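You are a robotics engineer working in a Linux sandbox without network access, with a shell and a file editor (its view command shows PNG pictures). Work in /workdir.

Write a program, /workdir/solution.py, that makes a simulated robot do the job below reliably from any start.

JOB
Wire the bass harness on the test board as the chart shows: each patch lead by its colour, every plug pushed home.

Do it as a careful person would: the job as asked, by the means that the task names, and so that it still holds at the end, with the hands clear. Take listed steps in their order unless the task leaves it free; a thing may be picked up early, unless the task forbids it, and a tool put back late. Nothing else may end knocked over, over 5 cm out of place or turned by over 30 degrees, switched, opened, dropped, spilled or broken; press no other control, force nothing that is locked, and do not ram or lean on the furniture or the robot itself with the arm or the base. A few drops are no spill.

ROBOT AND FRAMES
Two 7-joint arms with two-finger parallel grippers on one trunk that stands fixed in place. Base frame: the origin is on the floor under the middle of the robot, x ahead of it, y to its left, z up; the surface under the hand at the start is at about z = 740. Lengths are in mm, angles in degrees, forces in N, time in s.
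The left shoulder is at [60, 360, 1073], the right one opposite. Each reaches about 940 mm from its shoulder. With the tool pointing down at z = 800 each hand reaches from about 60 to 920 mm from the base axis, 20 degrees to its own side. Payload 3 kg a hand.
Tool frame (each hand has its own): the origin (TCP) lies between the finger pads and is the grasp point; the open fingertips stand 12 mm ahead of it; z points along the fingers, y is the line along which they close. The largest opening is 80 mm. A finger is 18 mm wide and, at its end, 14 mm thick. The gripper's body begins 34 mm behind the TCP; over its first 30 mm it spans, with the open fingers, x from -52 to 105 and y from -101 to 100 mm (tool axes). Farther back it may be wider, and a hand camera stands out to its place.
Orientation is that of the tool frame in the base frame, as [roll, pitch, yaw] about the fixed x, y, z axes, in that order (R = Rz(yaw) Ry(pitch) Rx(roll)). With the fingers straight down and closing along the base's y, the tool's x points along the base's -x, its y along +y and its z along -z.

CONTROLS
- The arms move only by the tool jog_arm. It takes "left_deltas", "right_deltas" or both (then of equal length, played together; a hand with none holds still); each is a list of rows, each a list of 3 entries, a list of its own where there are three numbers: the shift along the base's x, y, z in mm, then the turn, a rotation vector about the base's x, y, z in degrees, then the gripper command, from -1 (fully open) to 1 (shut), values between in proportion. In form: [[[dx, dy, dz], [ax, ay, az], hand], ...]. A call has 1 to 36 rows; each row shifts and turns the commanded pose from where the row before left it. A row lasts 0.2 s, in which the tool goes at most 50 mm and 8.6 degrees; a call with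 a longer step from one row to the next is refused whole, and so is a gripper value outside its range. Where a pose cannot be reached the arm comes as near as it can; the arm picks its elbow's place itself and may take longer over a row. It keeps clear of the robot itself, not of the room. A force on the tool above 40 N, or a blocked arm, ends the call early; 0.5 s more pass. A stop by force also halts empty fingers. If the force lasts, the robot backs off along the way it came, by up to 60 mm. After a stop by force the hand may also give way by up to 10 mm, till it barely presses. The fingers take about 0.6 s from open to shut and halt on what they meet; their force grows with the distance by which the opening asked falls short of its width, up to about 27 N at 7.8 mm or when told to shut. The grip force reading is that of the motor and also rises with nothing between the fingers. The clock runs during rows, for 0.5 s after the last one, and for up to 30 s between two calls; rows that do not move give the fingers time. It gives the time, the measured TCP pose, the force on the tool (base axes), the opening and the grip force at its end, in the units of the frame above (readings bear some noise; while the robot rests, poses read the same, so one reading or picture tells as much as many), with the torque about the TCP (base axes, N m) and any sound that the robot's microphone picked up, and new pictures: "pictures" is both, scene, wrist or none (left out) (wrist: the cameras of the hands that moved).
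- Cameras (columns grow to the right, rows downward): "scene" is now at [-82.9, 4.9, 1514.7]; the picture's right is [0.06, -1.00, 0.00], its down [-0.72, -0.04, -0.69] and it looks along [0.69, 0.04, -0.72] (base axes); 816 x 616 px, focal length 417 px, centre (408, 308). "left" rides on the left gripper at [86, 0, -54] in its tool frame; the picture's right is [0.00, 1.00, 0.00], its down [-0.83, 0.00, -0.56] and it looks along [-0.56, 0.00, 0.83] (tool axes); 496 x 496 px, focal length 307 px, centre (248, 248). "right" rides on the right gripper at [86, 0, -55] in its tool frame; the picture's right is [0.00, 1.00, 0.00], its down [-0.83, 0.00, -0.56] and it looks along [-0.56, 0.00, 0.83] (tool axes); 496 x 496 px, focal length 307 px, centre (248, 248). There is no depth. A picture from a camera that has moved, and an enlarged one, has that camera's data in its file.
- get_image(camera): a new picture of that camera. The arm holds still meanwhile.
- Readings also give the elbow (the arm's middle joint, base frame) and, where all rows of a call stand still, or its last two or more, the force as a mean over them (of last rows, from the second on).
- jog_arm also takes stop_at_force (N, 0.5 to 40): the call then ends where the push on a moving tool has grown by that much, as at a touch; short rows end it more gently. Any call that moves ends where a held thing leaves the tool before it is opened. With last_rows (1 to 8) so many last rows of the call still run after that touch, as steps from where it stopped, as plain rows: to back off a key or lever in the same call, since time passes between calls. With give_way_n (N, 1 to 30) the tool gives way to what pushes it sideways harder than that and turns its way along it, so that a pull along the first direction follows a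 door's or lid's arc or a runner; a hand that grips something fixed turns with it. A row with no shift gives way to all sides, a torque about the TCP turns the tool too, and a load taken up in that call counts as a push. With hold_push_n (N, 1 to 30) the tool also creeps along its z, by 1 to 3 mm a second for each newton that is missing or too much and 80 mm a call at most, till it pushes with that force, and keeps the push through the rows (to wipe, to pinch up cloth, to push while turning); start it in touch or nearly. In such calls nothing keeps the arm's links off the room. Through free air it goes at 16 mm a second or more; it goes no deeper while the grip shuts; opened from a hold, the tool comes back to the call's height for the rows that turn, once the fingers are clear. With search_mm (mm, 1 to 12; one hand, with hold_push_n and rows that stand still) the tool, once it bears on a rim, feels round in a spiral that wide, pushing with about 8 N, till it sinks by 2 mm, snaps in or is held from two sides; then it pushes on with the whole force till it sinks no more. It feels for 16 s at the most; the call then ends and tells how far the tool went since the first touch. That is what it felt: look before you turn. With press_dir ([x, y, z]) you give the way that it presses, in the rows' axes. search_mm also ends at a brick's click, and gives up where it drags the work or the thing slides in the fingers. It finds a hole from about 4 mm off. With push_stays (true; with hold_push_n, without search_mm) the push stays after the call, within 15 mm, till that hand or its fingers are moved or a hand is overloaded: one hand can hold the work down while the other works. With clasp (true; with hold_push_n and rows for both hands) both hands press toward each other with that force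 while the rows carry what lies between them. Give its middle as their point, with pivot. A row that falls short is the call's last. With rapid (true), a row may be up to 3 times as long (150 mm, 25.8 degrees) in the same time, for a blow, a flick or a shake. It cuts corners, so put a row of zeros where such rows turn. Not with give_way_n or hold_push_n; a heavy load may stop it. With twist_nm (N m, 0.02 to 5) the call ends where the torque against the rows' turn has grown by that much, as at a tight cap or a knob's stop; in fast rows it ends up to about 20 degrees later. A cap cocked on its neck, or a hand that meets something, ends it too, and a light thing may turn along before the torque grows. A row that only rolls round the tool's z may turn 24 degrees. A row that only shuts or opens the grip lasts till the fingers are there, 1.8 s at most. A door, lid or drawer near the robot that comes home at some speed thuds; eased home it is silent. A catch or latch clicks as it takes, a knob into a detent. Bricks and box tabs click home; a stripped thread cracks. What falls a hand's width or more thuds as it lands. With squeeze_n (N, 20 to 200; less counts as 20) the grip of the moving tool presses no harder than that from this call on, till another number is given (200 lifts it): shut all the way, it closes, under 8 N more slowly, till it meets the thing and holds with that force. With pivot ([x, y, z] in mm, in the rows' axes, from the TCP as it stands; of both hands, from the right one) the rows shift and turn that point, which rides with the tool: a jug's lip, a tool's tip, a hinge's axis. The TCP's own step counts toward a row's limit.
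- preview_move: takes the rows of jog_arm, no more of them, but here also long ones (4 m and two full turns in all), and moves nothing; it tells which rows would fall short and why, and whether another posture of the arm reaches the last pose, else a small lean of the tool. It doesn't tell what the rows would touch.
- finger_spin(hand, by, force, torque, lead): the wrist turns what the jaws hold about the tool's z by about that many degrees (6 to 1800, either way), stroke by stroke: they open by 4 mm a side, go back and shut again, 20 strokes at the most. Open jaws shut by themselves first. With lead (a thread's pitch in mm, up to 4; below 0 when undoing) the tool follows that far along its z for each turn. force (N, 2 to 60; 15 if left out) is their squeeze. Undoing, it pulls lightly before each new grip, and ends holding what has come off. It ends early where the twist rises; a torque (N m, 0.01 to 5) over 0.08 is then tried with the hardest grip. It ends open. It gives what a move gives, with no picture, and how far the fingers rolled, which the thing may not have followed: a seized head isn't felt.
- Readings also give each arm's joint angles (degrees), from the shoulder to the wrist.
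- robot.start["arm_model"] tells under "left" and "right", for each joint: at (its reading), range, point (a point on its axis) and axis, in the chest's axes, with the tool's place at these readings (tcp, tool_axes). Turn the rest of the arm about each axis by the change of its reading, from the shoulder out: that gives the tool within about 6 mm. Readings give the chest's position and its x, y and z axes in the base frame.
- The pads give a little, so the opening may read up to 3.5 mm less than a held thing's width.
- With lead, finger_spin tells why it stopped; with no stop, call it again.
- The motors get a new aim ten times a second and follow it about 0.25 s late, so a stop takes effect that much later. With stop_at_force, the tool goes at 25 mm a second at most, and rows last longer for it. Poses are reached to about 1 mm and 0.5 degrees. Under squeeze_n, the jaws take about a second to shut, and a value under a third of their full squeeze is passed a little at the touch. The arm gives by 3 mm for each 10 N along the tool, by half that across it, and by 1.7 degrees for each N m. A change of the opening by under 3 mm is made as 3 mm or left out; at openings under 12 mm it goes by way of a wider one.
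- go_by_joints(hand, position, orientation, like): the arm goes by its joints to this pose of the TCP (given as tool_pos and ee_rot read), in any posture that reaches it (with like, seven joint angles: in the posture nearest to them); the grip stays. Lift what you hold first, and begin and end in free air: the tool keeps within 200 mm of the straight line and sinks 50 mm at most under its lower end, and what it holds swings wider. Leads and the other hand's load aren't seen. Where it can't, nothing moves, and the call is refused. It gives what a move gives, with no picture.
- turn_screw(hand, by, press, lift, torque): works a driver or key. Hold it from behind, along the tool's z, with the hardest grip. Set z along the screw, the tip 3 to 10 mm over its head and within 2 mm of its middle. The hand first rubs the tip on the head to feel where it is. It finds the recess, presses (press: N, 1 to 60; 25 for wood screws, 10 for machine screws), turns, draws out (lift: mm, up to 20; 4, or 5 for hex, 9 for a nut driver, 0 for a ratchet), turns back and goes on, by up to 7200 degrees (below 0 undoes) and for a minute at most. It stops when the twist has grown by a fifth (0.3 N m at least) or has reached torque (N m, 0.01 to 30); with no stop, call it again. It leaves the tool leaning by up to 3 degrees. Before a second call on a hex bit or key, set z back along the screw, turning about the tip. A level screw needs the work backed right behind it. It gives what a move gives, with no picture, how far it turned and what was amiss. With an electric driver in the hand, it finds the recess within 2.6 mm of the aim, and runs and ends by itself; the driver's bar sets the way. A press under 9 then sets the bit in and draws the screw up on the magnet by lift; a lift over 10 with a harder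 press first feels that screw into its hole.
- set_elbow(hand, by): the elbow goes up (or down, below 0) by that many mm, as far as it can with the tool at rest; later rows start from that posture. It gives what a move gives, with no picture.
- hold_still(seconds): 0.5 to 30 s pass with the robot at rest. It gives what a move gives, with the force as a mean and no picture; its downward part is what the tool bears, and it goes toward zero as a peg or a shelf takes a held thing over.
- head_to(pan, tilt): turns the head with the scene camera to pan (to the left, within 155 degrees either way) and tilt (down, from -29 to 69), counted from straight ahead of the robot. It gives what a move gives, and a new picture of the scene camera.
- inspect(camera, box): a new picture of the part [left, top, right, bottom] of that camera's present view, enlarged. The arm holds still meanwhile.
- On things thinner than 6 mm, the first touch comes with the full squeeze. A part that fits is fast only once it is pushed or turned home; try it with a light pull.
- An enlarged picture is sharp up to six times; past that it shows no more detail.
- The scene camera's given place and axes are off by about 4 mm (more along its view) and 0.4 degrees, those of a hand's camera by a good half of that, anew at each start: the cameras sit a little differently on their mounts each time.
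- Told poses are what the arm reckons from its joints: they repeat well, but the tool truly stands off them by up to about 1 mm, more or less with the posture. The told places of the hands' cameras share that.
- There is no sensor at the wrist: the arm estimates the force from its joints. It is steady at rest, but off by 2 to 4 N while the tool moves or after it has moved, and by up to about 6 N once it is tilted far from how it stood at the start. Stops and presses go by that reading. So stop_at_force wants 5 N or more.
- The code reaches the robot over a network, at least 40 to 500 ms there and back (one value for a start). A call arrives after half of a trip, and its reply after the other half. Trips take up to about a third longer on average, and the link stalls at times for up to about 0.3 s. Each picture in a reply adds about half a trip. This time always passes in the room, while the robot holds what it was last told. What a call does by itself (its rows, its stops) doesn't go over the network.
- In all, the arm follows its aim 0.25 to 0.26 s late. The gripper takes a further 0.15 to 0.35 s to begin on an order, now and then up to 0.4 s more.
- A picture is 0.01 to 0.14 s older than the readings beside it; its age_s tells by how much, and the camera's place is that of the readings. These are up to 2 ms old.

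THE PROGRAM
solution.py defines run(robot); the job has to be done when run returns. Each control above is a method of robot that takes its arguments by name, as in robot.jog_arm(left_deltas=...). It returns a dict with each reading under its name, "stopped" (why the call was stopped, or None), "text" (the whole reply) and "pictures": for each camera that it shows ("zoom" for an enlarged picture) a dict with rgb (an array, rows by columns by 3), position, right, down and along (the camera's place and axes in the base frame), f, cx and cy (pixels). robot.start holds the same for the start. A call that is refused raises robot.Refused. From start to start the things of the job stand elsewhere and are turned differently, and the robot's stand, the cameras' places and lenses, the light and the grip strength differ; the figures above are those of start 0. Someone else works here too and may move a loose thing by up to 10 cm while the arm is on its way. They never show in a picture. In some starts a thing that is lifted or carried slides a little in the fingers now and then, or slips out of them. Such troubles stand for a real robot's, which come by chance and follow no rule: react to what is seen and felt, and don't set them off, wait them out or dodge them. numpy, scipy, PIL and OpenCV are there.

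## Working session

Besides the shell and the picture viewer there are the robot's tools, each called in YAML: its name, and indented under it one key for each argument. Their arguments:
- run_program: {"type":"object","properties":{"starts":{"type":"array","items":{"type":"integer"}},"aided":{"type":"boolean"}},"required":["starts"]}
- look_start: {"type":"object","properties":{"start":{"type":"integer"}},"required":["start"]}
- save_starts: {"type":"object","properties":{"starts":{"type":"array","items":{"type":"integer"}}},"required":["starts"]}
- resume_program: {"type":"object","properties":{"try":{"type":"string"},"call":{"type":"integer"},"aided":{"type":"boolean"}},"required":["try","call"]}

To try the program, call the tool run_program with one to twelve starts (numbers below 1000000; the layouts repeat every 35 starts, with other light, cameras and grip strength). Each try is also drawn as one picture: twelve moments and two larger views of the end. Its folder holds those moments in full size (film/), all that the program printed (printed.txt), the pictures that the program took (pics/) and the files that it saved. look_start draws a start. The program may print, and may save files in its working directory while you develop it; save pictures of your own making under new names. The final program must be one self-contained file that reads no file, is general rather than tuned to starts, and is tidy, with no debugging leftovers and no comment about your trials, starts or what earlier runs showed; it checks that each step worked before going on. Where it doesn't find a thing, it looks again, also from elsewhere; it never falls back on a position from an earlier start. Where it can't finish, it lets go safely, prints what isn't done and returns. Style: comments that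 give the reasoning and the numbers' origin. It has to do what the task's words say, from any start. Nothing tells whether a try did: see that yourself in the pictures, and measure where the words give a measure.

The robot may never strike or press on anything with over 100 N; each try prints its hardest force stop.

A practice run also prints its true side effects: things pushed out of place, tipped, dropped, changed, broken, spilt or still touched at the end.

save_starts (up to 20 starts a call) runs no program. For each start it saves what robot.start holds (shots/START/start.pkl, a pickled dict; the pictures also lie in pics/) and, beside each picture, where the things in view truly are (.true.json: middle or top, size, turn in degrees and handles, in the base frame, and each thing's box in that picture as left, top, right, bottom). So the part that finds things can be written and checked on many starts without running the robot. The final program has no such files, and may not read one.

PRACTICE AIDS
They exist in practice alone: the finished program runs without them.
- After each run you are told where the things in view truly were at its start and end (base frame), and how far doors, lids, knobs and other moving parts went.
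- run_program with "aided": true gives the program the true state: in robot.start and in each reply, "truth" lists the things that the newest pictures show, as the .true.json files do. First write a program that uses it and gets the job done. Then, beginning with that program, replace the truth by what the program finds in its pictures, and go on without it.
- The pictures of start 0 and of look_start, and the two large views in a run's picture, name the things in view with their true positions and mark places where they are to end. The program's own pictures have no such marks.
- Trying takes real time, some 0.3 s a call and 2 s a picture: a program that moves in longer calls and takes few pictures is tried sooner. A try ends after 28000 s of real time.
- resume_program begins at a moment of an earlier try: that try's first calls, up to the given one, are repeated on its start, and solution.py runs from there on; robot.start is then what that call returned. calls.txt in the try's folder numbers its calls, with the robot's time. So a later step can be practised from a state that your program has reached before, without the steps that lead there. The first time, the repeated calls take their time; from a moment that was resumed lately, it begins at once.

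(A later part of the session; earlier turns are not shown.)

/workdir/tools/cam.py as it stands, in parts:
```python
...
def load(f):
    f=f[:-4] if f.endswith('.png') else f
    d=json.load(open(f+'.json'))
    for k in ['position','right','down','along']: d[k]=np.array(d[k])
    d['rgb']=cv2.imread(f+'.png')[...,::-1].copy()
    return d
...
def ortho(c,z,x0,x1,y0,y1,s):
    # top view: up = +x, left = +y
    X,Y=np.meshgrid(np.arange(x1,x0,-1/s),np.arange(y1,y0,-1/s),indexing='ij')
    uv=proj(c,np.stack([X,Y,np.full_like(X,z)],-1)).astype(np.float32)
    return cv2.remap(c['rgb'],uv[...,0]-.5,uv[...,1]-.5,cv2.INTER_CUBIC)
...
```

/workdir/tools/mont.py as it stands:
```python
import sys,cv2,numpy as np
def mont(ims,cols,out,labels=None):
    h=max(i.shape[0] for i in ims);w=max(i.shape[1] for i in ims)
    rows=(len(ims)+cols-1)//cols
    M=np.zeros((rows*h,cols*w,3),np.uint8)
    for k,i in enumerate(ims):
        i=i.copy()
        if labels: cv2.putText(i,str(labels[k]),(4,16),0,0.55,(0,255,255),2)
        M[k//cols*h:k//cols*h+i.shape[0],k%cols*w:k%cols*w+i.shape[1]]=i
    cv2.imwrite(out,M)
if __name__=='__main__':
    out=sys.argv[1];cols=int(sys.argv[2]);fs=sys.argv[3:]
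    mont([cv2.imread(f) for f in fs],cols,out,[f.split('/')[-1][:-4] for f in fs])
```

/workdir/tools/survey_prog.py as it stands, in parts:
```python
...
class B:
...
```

run_program:
  starts: [24,25,26,27,28,29,30,31,32,33,34]
  aided: true

```text
start 24: the program ran to its end; ended at 8 s after 5 calls; force stops 0; side effects: none; picture: runs/014_start24/film.png
truly, at the start (base frame, mm): red patch lead middle [664.0, 325.0, 743.0]; red plug middle [767.0, 337.0, 746.0], turned -94.0 degrees; red plug middle [765.0, 299.0, 746.0], turned -94.0 degrees; white patch lead middle [583.0, -404.0, 743.0]; white plug middle [668.0, -340.0, 746.0], turned -63.0 degrees; white plug middle [685.0, -374.0, 746.0], turned -63.0 degrees; blue patch lead middle [769.0, 263.0, 743.0]; blue plug middle [874.0, 238.0, 746.0], turned -119.0 degrees; blue plug middle [856.0, 205.0, 746.0], turned -119.0 degrees; green patch lead middle [781.0, -486.0, 743.0]; green plug middle [886.0, -501.0, 746.0], turned -109.0 degrees; green plug middle [874.0, -537.0, 746.0], turned -109.0 degrees
truly, at the end (base frame, mm): red patch lead middle [664.0, 325.0, 743.0]; red plug middle [767.0, 337.0, 746.0], turned -94.0 degrees; red plug middle [765.0, 299.0, 746.0], turned -94.0 degrees; white patch lead middle [583.0, -404.0, 743.0]; white plug middle [668.0, -340.0, 746.0], turned -63.0 degrees; white plug middle [685.0, -374.0, 746.0], turned -63.0 degrees; blue patch lead middle [769.0, 263.0, 743.0]; blue plug middle [874.0, 238.0, 746.0], turned -119.0 degrees; blue plug middle [856.0, 205.0, 746.0], turned -119.0 degrees; green patch lead middle [781.0, -486.0, 743.0]; green plug middle [886.0, -501.0, 746.0], turned -109.0 degrees; green plug middle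 [874.0, -537.0, 746.0], turned -109.0 degrees; wiring chart middle [966.0, -227.0, 873.0], turned -96.0 degrees

start 25: the program ran to its end; ended at 6 s after 5 calls; force stops 0; side effects: none; picture: runs/014_start25/film.png
truly, at the start (base frame, mm): red patch lead middle [740.0, 357.0, 743.0]; red plug middle [840.0, 363.0, 746.0], turned -90.0 degrees; red plug middle [841.0, 325.0, 746.0], turned -90.0 degrees; white patch lead middle [797.0, -325.0, 743.0]; white plug middle [870.0, -248.0, 746.0], turned -54.0 degrees; white plug middle [892.0, -279.0, 746.0], turned -54.0 degrees; blue patch lead middle [577.0, 291.0, 743.0]; blue plug middle [671.0, 340.0, 746.0], turned -73.0 degrees; blue plug middle [682.0, 303.0, 746.0], turned -73.0 degrees; green patch lead middle [634.0, -417.0, 743.0]; green plug middle [739.0, -431.0, 746.0], turned -108.0 degrees; green plug middle [728.0, -467.0, 746.0], turned -108.0 degrees
truly, at the end (base frame, mm): red patch lead middle [740.0, 357.0, 743.0]; red plug middle [840.0, 363.0, 746.0], turned -90.0 degrees; red plug middle [841.0, 325.0, 746.0], turned -90.0 degrees; white patch lead middle [797.0, -325.0, 743.0]; white plug middle [870.0, -248.0, 746.0], turned -54.0 degrees; white plug middle [892.0, -279.0, 746.0], turned -54.0 degrees; blue patch lead middle [577.0, 291.0, 743.0]; blue plug middle [671.0, 340.0, 746.0], turned -73.0 degrees; blue plug middle [682.0, 303.0, 746.0], turned -73.0 degrees; green patch lead middle [634.0, -417.0, 743.0]; green plug middle [739.0, -431.0, 746.0], turned -108.0 degrees; green plug middle [728.0, -467.0, 746.0], turned -108.0 degrees; wiring chart middle [895.0, 26.0, 873.0], turned -89.0 degrees

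start 26: the program ran to its end; ended at 6 s after 5 calls; force stops 0; side effects: none; picture: runs/014_start26/film.png
truly, at the start (base frame, mm): red patch lead middle [789.0, 432.0, 744.0]; red plug middle [893.0, 423.0, 746.0], turned -110.0 degrees; red plug middle [880.0, 387.0, 746.0], turned -110.0 degrees; white patch lead middle [788.0, -311.0, 743.0]; white plug middle [873.0, -248.0, 746.0], turned -65.0 degrees; white plug middle [890.0, -282.0, 746.0], turned -64.0 degrees; blue patch lead middle [691.0, 408.0, 743.0]; blue plug middle [797.0, 418.0, 746.0], turned -95.0 degrees; blue plug middle [793.0, 380.0, 746.0], turned -95.0 degrees; green patch lead middle [774.0, -301.0, 745.0]; green plug middle [864.0, -354.0, 746.0], turned -129.0 degrees; green plug middle [844.0, -380.0, 746.0], turned -133.0 degrees; wiring chart middle [884.0, 50.0, 873.0], turned -91.0 degrees
truly, at the end (base frame, mm): red patch lead middle [789.0, 432.0, 744.0]; red plug middle [893.0, 423.0, 746.0], turned -110.0 degrees; red plug middle [880.0, 387.0, 746.0], turned -110.0 degrees; white patch lead middle [788.0, -311.0, 743.0]; white plug middle [873.0, -248.0, 746.0], turned -65.0 degrees; white plug middle [890.0, -282.0, 746.0], turned -64.0 degrees; blue patch lead middle [691.0, 408.0, 743.0]; blue plug middle [797.0, 418.0, 746.0], turned -95.0 degrees; blue plug middle [793.0, 380.0, 746.0], turned -95.0 degrees; green patch lead middle [774.0, -301.0, 745.0]; green plug middle [864.0, -354.0, 746.0], turned -129.0 degrees; green plug middle [844.0, -380.0, 746.0], turned -133.0 degrees; wiring chart middle [884.0, 50.0, 873.0], turned -91.0 degrees

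start 27: the program ran to its end; ended at 7 s after 5 calls; force stops 0; side effects: none; picture: runs/014_start27/film.png
truly, at the start (base frame, mm): red patch lead middle [731.0, 258.0, 743.0]; red plug middle [833.0, 245.0, 746.0], turned -108.0 degrees; red plug middle [821.0, 208.0, 746.0], turned -108.0 degrees; white patch lead middle [602.0, -391.0, 743.0]; white plug middle [705.0, -415.0, 746.0], turned -114.0 degrees; white plug middle [690.0, -450.0, 746.0], turned -114.0 degrees; blue patch lead middle [615.0, 273.0, 743.0]; blue plug middle [721.0, 262.0, 746.0], turned -106.0 degrees; blue plug middle [710.0, 225.0, 746.0], turned -106.0 degrees; green patch lead middle [521.0, -510.0, 743.0]; green plug middle [625.0, -489.0, 746.0], turned -89.0 degrees; green plug middle [625.0, -527.0, 746.0], turned -89.0 degrees; wiring chart middle [870.0, -130.0, 873.0], turned -90.0 degrees
truly, at the end (base frame, mm): red patch lead middle [731.0, 258.0, 743.0]; red plug middle [833.0, 245.0, 746.0], turned -108.0 degrees; red plug middle [821.0, 208.0, 746.0], turned -108.0 degrees; white patch lead middle [602.0, -391.0, 743.0]; white plug middle [705.0, -415.0, 746.0], turned -114.0 degrees; white plug middle [690.0, -450.0, 746.0], turned -114.0 degrees; blue patch lead middle [615.0, 273.0, 743.0]; blue plug middle [721.0, 262.0, 746.0], turned -106.0 degrees; blue plug middle [710.0, 225.0, 746.0], turned -106.0 degrees; green patch lead middle [521.0, -510.0, 743.0]; green plug middle [625.0, -489.0, 746.0], turned -89.0 degrees; green plug middle [625.0, -527.0, 746.0], turned -89.0 degrees; wiring chart middle [870.0, -130.0, 873.0], turned -90.0 degrees

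start 28: the program ran to its end; ended at 8 s after 5 calls; force stops 0; side effects: none; picture: runs/014_start28/film.png
truly, at the start (base frame, mm): red patch lead middle [437.0, 329.0, 743.0]; red plug middle [532.0, 370.0, 746.0], turned -78.0 degrees; red plug middle [540.0, 333.0, 746.0], turned -78.0 degrees; white patch lead middle [432.0, -415.0, 743.0]; white plug middle [522.0, -359.0, 746.0], turned -69.0 degrees; white plug middle [536.0, -394.0, 746.0], turned -68.0 degrees; blue patch lead middle [435.0, 221.0, 743.0]; blue plug middle [541.0, 214.0, 746.0], turned -104.0 degrees; blue plug middle [532.0, 177.0, 746.0], turned -104.0 degrees; green patch lead middle [582.0, -479.0, 743.0]; green plug middle [668.0, -417.0, 746.0], turned -65.0 degrees; green plug middle [684.0, -452.0, 746.0], turned -65.0 degrees; wiring chart middle [802.0, -18.0, 873.0], turned -85.0 degrees
truly, at the end (base frame, mm): red patch lead middle [437.0, 329.0, 743.0]; red plug middle [532.0, 370.0, 746.0], turned -78.0 degrees; red plug middle [540.0, 333.0, 746.0], turned -78.0 degrees; white patch lead middle [432.0, -415.0, 743.0]; white plug middle [522.0, -359.0, 746.0], turned -69.0 degrees; white plug middle [536.0, -394.0, 746.0], turned -68.0 degrees; blue patch lead middle [435.0, 221.0, 743.0]; blue plug middle [541.0, 214.0, 746.0], turned -104.0 degrees; blue plug middle [532.0, 177.0, 746.0], turned -104.0 degrees; green patch lead middle [582.0, -479.0, 743.0]; green plug middle [668.0, -417.0, 746.0], turned -65.0 degrees; green plug middle [684.0, -452.0, 746.0], turned -65.0 degrees; wiring chart middle [802.0, -18.0, 873.0], turned -85.0 degrees

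start 29: the program ran to its end; ended at 8 s after 5 calls; force stops 0; side effects: none; picture: runs/014_start29/film.png
truly, at the start (base frame, mm): red patch lead middle [699.0, 395.0, 747.0]; red plug middle [783.0, 454.0, 746.0], turned -65.0 degrees; red plug middle [799.0, 420.0, 746.0], turned -65.0 degrees; white patch lead middle [809.0, -195.0, 745.0]; white plug middle [886.0, -144.0, 746.0], turned -111.0 degrees; white plug middle [872.0, -180.0, 746.0], turned -111.0 degrees; blue patch lead middle [622.0, 386.0, 743.0]; blue plug middle [727.0, 371.0, 746.0], turned -109.0 degrees; blue plug middle [715.0, 335.0, 746.0], turned -109.0 degrees; green patch lead middle [737.0, -266.0, 743.0]; green plug middle [845.0, -273.0, 746.0], turned -109.0 degrees; green plug middle [832.0, -309.0, 746.0], turned -109.0 degrees
truly, at the end (base frame, mm): red patch lead middle [699.0, 395.0, 747.0]; red plug middle [783.0, 454.0, 746.0], turned -65.0 degrees; red plug middle [799.0, 420.0, 746.0], turned -65.0 degrees; white patch lead middle [809.0, -195.0, 745.0]; white plug middle [886.0, -144.0, 746.0], turned -111.0 degrees; white plug middle [872.0, -180.0, 746.0], turned -111.0 degrees; blue patch lead middle [622.0, 386.0, 743.0]; blue plug middle [727.0, 371.0, 746.0], turned -109.0 degrees; blue plug middle [715.0, 335.0, 746.0], turned -109.0 degrees; green patch lead middle [737.0, -266.0, 743.0]; green plug middle [845.0, -273.0, 746.0], turned -109.0 degrees; green plug middle [832.0, -309.0, 746.0], turned -109.0 degrees; wiring chart middle [900.0, 143.0, 873.0], turned -91.0 degrees

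start 30: the program ran to its end; ended at 7 s after 5 calls; force stops 0; side effects: none; picture: runs/014_start30/film.png
truly, at the start (base frame, mm): red patch lead middle [585.0, 379.0, 743.0]; red plug middle [686.0, 401.0, 746.0], turned -88.0 degrees; red plug middle [687.0, 363.0, 746.0], turned -88.0 degrees; white patch lead middle [609.0, -321.0, 743.0]; white plug middle [715.0, -321.0, 746.0], turned -100.0 degrees; white plug middle [708.0, -358.0, 746.0], turned -100.0 degrees; blue patch lead middle [772.0, 303.0, 743.0]; blue plug middle [877.0, 312.0, 746.0], turned -95.0 degrees; blue plug middle [874.0, 275.0, 746.0], turned -95.0 degrees; green patch lead middle [771.0, -362.0, 743.0]; green plug middle [873.0, -346.0, 746.0], turned -124.0 degrees; green plug middle [852.0, -378.0, 746.0], turned -124.0 degrees
truly, at the end (base frame, mm): red patch lead middle [585.0, 379.0, 743.0]; red plug middle [686.0, 401.0, 746.0], turned -88.0 degrees; red plug middle [687.0, 363.0, 746.0], turned -88.0 degrees; white patch lead middle [609.0, -321.0, 743.0]; white plug middle [715.0, -321.0, 746.0], turned -100.0 degrees; white plug middle [708.0, -358.0, 746.0], turned -100.0 degrees; blue patch lead middle [772.0, 303.0, 743.0]; blue plug middle [877.0, 312.0, 746.0], turned -95.0 degrees; blue plug middle [874.0, 275.0, 746.0], turned -95.0 degrees; green patch lead middle [771.0, -362.0, 743.0]; green plug middle [873.0, -346.0, 746.0], turned -124.0 degrees; green plug middle [852.0, -378.0, 746.0], turned -124.0 degrees; wiring chart middle [960.0, -19.0, 873.0], turned -83.0 degrees

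start 31: the program ran to its end; ended at 7 s after 5 calls; force stops 0; side effects: none; picture: runs/014_start31/film.png
truly, at the start (base frame, mm): red patch lead middle [776.0, 356.0, 743.0]; red plug middle [879.0, 353.0, 746.0], turned -102.0 degrees; red plug middle [871.0, 316.0, 746.0], turned -102.0 degrees; white patch lead middle [765.0, -290.0, 743.0]; white plug middle [860.0, -244.0, 746.0], turned -75.0 degrees; white plug middle [871.0, -281.0, 746.0], turned -75.0 degrees; blue patch lead middle [678.0, 430.0, 743.0]; blue plug middle [779.0, 399.0, 746.0], turned -117.0 degrees; blue plug middle [762.0, 365.0, 746.0], turned -117.0 degrees; green patch lead middle [781.0, -385.0, 743.0]; green plug middle [869.0, -326.0, 746.0], turned -67.0 degrees; green plug middle [884.0, -360.0, 746.0], turned -66.0 degrees; wiring chart middle [926.0, 16.0, 873.0], turned -85.0 degrees
truly, at the end (base frame, mm): red patch lead middle [776.0, 356.0, 743.0]; red plug middle [879.0, 353.0, 746.0], turned -102.0 degrees; red plug middle [871.0, 316.0, 746.0], turned -102.0 degrees; white patch lead middle [765.0, -290.0, 743.0]; white plug middle [860.0, -244.0, 746.0], turned -75.0 degrees; white plug middle [871.0, -281.0, 746.0], turned -75.0 degrees; blue patch lead middle [678.0, 430.0, 743.0]; blue plug middle [779.0, 399.0, 746.0], turned -117.0 degrees; blue plug middle [762.0, 365.0, 746.0], turned -117.0 degrees; green patch lead middle [781.0, -385.0, 743.0]; green plug middle [869.0, -326.0, 746.0], turned -67.0 degrees; green plug middle [884.0, -360.0, 746.0], turned -66.0 degrees; wiring chart middle [926.0, 16.0, 873.0], turned -85.0 degrees

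start 32: the program ran to its end; ended at 6 s after 5 calls; force stops 0; side effects: none; picture: runs/014_start32/film.png
truly, at the start (base frame, mm): red patch lead middle [786.0, 278.0, 745.0]; red plug middle [877.0, 300.0, 746.0], turned -88.0 degrees; red plug middle [879.0, 262.0, 746.0], turned -88.0 degrees; white patch lead middle [676.0, -402.0, 743.0]; white plug middle [775.0, -364.0, 746.0], turned -80.0 degrees; white plug middle [782.0, -401.0, 746.0], turned -80.0 degrees; blue patch lead middle [621.0, 305.0, 743.0]; blue plug middle [725.0, 289.0, 746.0], turned -110.0 degrees; blue plug middle [713.0, 253.0, 746.0], turned -110.0 degrees; green patch lead middle [618.0, -491.0, 743.0]; green plug middle [717.0, -454.0, 746.0], turned -80.0 degrees; green plug middle [724.0, -492.0, 746.0], turned -80.0 degrees
truly, at the end (base frame, mm): red patch lead middle [786.0, 278.0, 745.0]; red plug middle [877.0, 300.0, 746.0], turned -88.0 degrees; red plug middle [879.0, 262.0, 746.0], turned -88.0 degrees; white patch lead middle [676.0, -402.0, 743.0]; white plug middle [775.0, -364.0, 746.0], turned -80.0 degrees; white plug middle [782.0, -401.0, 746.0], turned -80.0 degrees; blue patch lead middle [621.0, 305.0, 743.0]; blue plug middle [725.0, 289.0, 746.0], turned -110.0 degrees; blue plug middle [713.0, 253.0, 746.0], turned -110.0 degrees; green patch lead middle [618.0, -491.0, 743.0]; green plug middle [717.0, -454.0, 746.0], turned -80.0 degrees; green plug middle [724.0, -492.0, 746.0], turned -80.0 degrees; wiring chart middle [981.0, -168.0, 873.0], turned -94.0 degrees

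start 33: the program ran to its end; ended at 6 s after 5 calls; force stops 0; side effects: none; picture: runs/014_start33/film.png
truly, at the start (base frame, mm): red patch lead middle [609.0, 473.0, 743.0]; red plug middle [713.0, 474.0, 746.0], turned -100.0 degrees; red plug middle [706.0, 436.0, 746.0], turned -100.0 degrees; white patch lead middle [573.0, -270.0, 743.0]; white plug middle [679.0, -275.0, 746.0], turned -103.0 degrees; white plug middle [670.0, -312.0, 746.0], turned -103.0 degrees; blue patch lead middle [543.0, 321.0, 743.0]; blue plug middle [649.0, 313.0, 746.0], turned -105.0 degrees; blue plug middle [639.0, 276.0, 746.0], turned -105.0 degrees; green patch lead middle [719.0, -375.0, 743.0]; green plug middle [825.0, -376.0, 746.0], turned -101.0 degrees; green plug middle [818.0, -413.0, 746.0], turned -101.0 degrees; wiring chart middle [903.0, 91.0, 873.0], turned -87.0 degrees
truly, at the end (base frame, mm): red patch lead middle [609.0, 473.0, 743.0]; red plug middle [713.0, 474.0, 746.0], turned -100.0 degrees; red plug middle [706.0, 436.0, 746.0], turned -100.0 degrees; white patch lead middle [573.0, -270.0, 743.0]; white plug middle [679.0, -275.0, 746.0], turned -103.0 degrees; white plug middle [670.0, -312.0, 746.0], turned -103.0 degrees; blue patch lead middle [543.0, 321.0, 743.0]; blue plug middle [649.0, 313.0, 746.0], turned -105.0 degrees; blue plug middle [639.0, 276.0, 746.0], turned -105.0 degrees; green patch lead middle [719.0, -375.0, 743.0]; green plug middle [825.0, -376.0, 746.0], turned -101.0 degrees; green plug middle [818.0, -413.0, 746.0], turned -101.0 degrees; wiring chart middle [903.0, 91.0, 873.0], turned -87.0 degrees

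start 34: the program ran to its end; ended at 6 s after 5 calls; force stops 0; side effects: none; picture: runs/014_start34/film.png
truly, at the start (base frame, mm): red patch lead middle [791.0, 262.0, 743.0]; red plug middle [862.0, 268.0, 746.0], turned -55.0 degrees; red plug middle [884.0, 237.0, 746.0], turned -55.0 degrees; white patch lead middle [532.0, -382.0, 743.0]; white plug middle [615.0, -316.0, 746.0], turned -62.0 degrees; white plug middle [633.0, -350.0, 746.0], turned -62.0 degrees; blue patch lead middle [625.0, 253.0, 743.0]; blue plug middle [703.0, 325.0, 746.0], turned -58.0 degrees; blue plug middle [723.0, 293.0, 746.0], turned -58.0 degrees; green patch lead middle [769.0, -327.0, 743.0]; green plug middle [874.0, -343.0, 746.0], turned -109.0 degrees; green plug middle [862.0, -379.0, 746.0], turned -109.0 degrees
truly, at the end (base frame, mm): red patch lead middle [791.0, 262.0, 743.0]; red plug middle [862.0, 268.0, 746.0], turned -55.0 degrees; red plug middle [884.0, 237.0, 746.0], turned -55.0 degrees; white patch lead middle [532.0, -382.0, 743.0]; white plug middle [615.0, -316.0, 746.0], turned -62.0 degrees; white plug middle [633.0, -350.0, 746.0], turned -62.0 degrees; blue patch lead middle [625.0, 253.0, 743.0]; blue plug middle [703.0, 325.0, 746.0], turned -58.0 degrees; blue plug middle [723.0, 293.0, 746.0], turned -58.0 degrees; green patch lead middle [769.0, -327.0, 743.0]; green plug middle [874.0, -343.0, 746.0], turned -109.0 degrees; green plug middle [862.0, -379.0, 746.0], turned -109.0 degrees; wiring chart middle [897.0, -19.0, 873.0], turned -93.0 degrees
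```

```bash
cd /workdir; cat >> tools/cam.py <<'E'
import pickle,glob
def survey(s):
    f=[g for k in ('012','013','014') for g in glob.glob(f'runs/{k}_start{s}/survey.pkl')][0]
    return pickle.load(open(f,'rb'))
E
cat > tools/t_board.py <<'E'
import sys;sys.path.insert(0,'tools')
from cam import *
from mont import mont
np.set_printoptions(precision=1,suppress=True)
V=np.array([218,130,54,18,-18,-54,-130,-218.])
def find_board(c):
    x0,x1,y0,y1=450,950,-450,400
    im=ortho(c,779.3,x0,x1,y0,y1,1).astype(np.float32)
    g=np.log(im.mean(2)+8)
    r=np.hypot(*np.mgrid[-12:13,-12:13])
    f=lambda m:cv2.filter2D(g,-1,(m/m.sum()).astype(np.float32))
    ring=f((r>3.5)&(r<6.3));resp=np.minimum(ring-f((r>8.5)&(r<11)),2*(ring-f(r<1.5)))
    resp=np.clip(cv2.dilate(resp,np.ones((3,3))),0,.6)
    best=(0,)
    for yaw in np.arange(-15,15.1,.4):
        a=np.radians(yaw);S=0
        for v in V: S=S+np.roll(resp,(int(round(-v*np.sin(a))),int(round(v*np.cos(a)))),(0,1))
        S=cv2.GaussianBlur(S,(0,0),1)
        i,j=np.unravel_index(S.argmax(),S.shape)
        if S[i,j]>best[0]: best=(S[i,j],x1-i,y1-j,yaw)
    return best
if __name__=='__main__':
  ims=[];B={}
  for s in range(35):
    d=survey(s);sc,x,y,yaw=find_board(d['zm']);B[s]=(x,y,yaw)
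    ch=[t for t in d['truth'] if 'chart' in t['name']]
    a=np.radians(yaw);Rb=np.array([[np.cos(a),np.sin(a)],[-np.sin(a),np.cos(a)]])
    print(s,round(sc,1),x,y,round(yaw,1),'f',d['scene']['f'],d['left']['f'],d['right']['f'],[(Rb@(np.array(t['centre'][:2])-[x,y]),round(t['yaw']+90-yaw)) for t in ch])
    im=np.concatenate([ortho(d['left'],746,x-200,x+260,y+150,y+520,.85),np.zeros((391,4,3),np.uint8),ortho(d['right'],746,x-200,x+260,y-520,y-150,.85)],1)
    ims.append(np.clip(im[...,::-1]*(110/np.median(im[im>0])),0,255).astype(np.uint8))
  print(ch)
  pickle.dump(B,open('boards.pkl','wb'))
  for k in range(3): mont(ims[k*12:k*12+12],3,f'v/top{k}.png',list(range(k*12,k*12+12)))
E
python3 tools/t_board.py
```

```text
0 4.8 698 34 0.6 f 417.3 306.8 306.8 []
1 4.8 739 -68 -0.6 f 354.5 306.8 306.8 []
2 4.8 695 -119 -0.2 f 340.4 306.8 306.8 []
3 4.8 597 -60 0.6 f 360.6 306.8 306.8 []
4 4.8 693 -108 0.2 f 335.7 306.8 306.8 []
5 4.8 747 -63 -0.2 f 398.1 306.8 306.8 []
6 4.7 727 -68 0.6 f 343.3 306.8 306.8 []
7 4.7 650 -120 -0.2 f 325.4 306.8 306.8 []
8 4.7 649 -124 -0.2 f 388.4 306.8 306.8 []
9 4.8 692 -13 -0.2 f 328.5 306.8 306.8 []
10 4.8 649 -115 0.2 f 411.2 306.8 306.8 []
11 4.8 750 -64 -0.2 f 335.9 306.8 306.8 []
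12 4.8 685 -113 0.2 f 361.3 306.8 306.8 []
13 4.4 632 -65 -0.2 f 362.4 306.8 306.8 []
14 4.7 600 32 -0.2 f 398.5 306.8 306.8 []
15 4.7 688 -60 -0.6 f 336.4 306.8 306.8 []
16 4.8 650 -110 0.6 f 321.6 306.8 306.8 []
17 4.8 699 -17 0.2 f 401.8 306.8 306.8 []
18 4.8 736 -119 -0.2 f 423.2 306.8 306.8 []
19 4.7 734 -55 0.2 f 401.7 306.8 306.8 []
20 4.8 585 41 0.6 f 360.1 306.8 306.8 []
21 4.7 584 -70 0.2 f 370.6 306.8 306.8 []
22 4.8 641 -23 -0.2 f 391.0 306.8 306.8 []
23 4.8 680 -9 0.6 f 373.7 306.8 306.8 []
24 4.8 736 -121 -0.6 f 364.7 306.8 306.8 []
25 4.7 687 -17 0.2 f 358.9 306.8 306.8 []
26 4.6 680 33 0.2 f 357.0 306.8 306.8 []
27 4.8 636 -117 -0.2 f 338.0 306.8 306.8 []
28 4.8 585 -60 0.6 f 409.6 306.8 306.8 []
29 4.6 683 31 -0.2 f 357.8 306.8 306.8 []
30 4.8 746 -9 -0.2 f 340.0 306.8 306.8 []
31 4.8 695 37 0.6 f 325.9 306.8 306.8 []
32 4.8 743 -69 0.2 f 346.8 306.8 306.8 []
33 4.8 693 41 -0.2 f 385.2 306.8 306.8 []
34 4.8 691 -15 -0.2 f 324.8 306.8 306.8 []
[]
```

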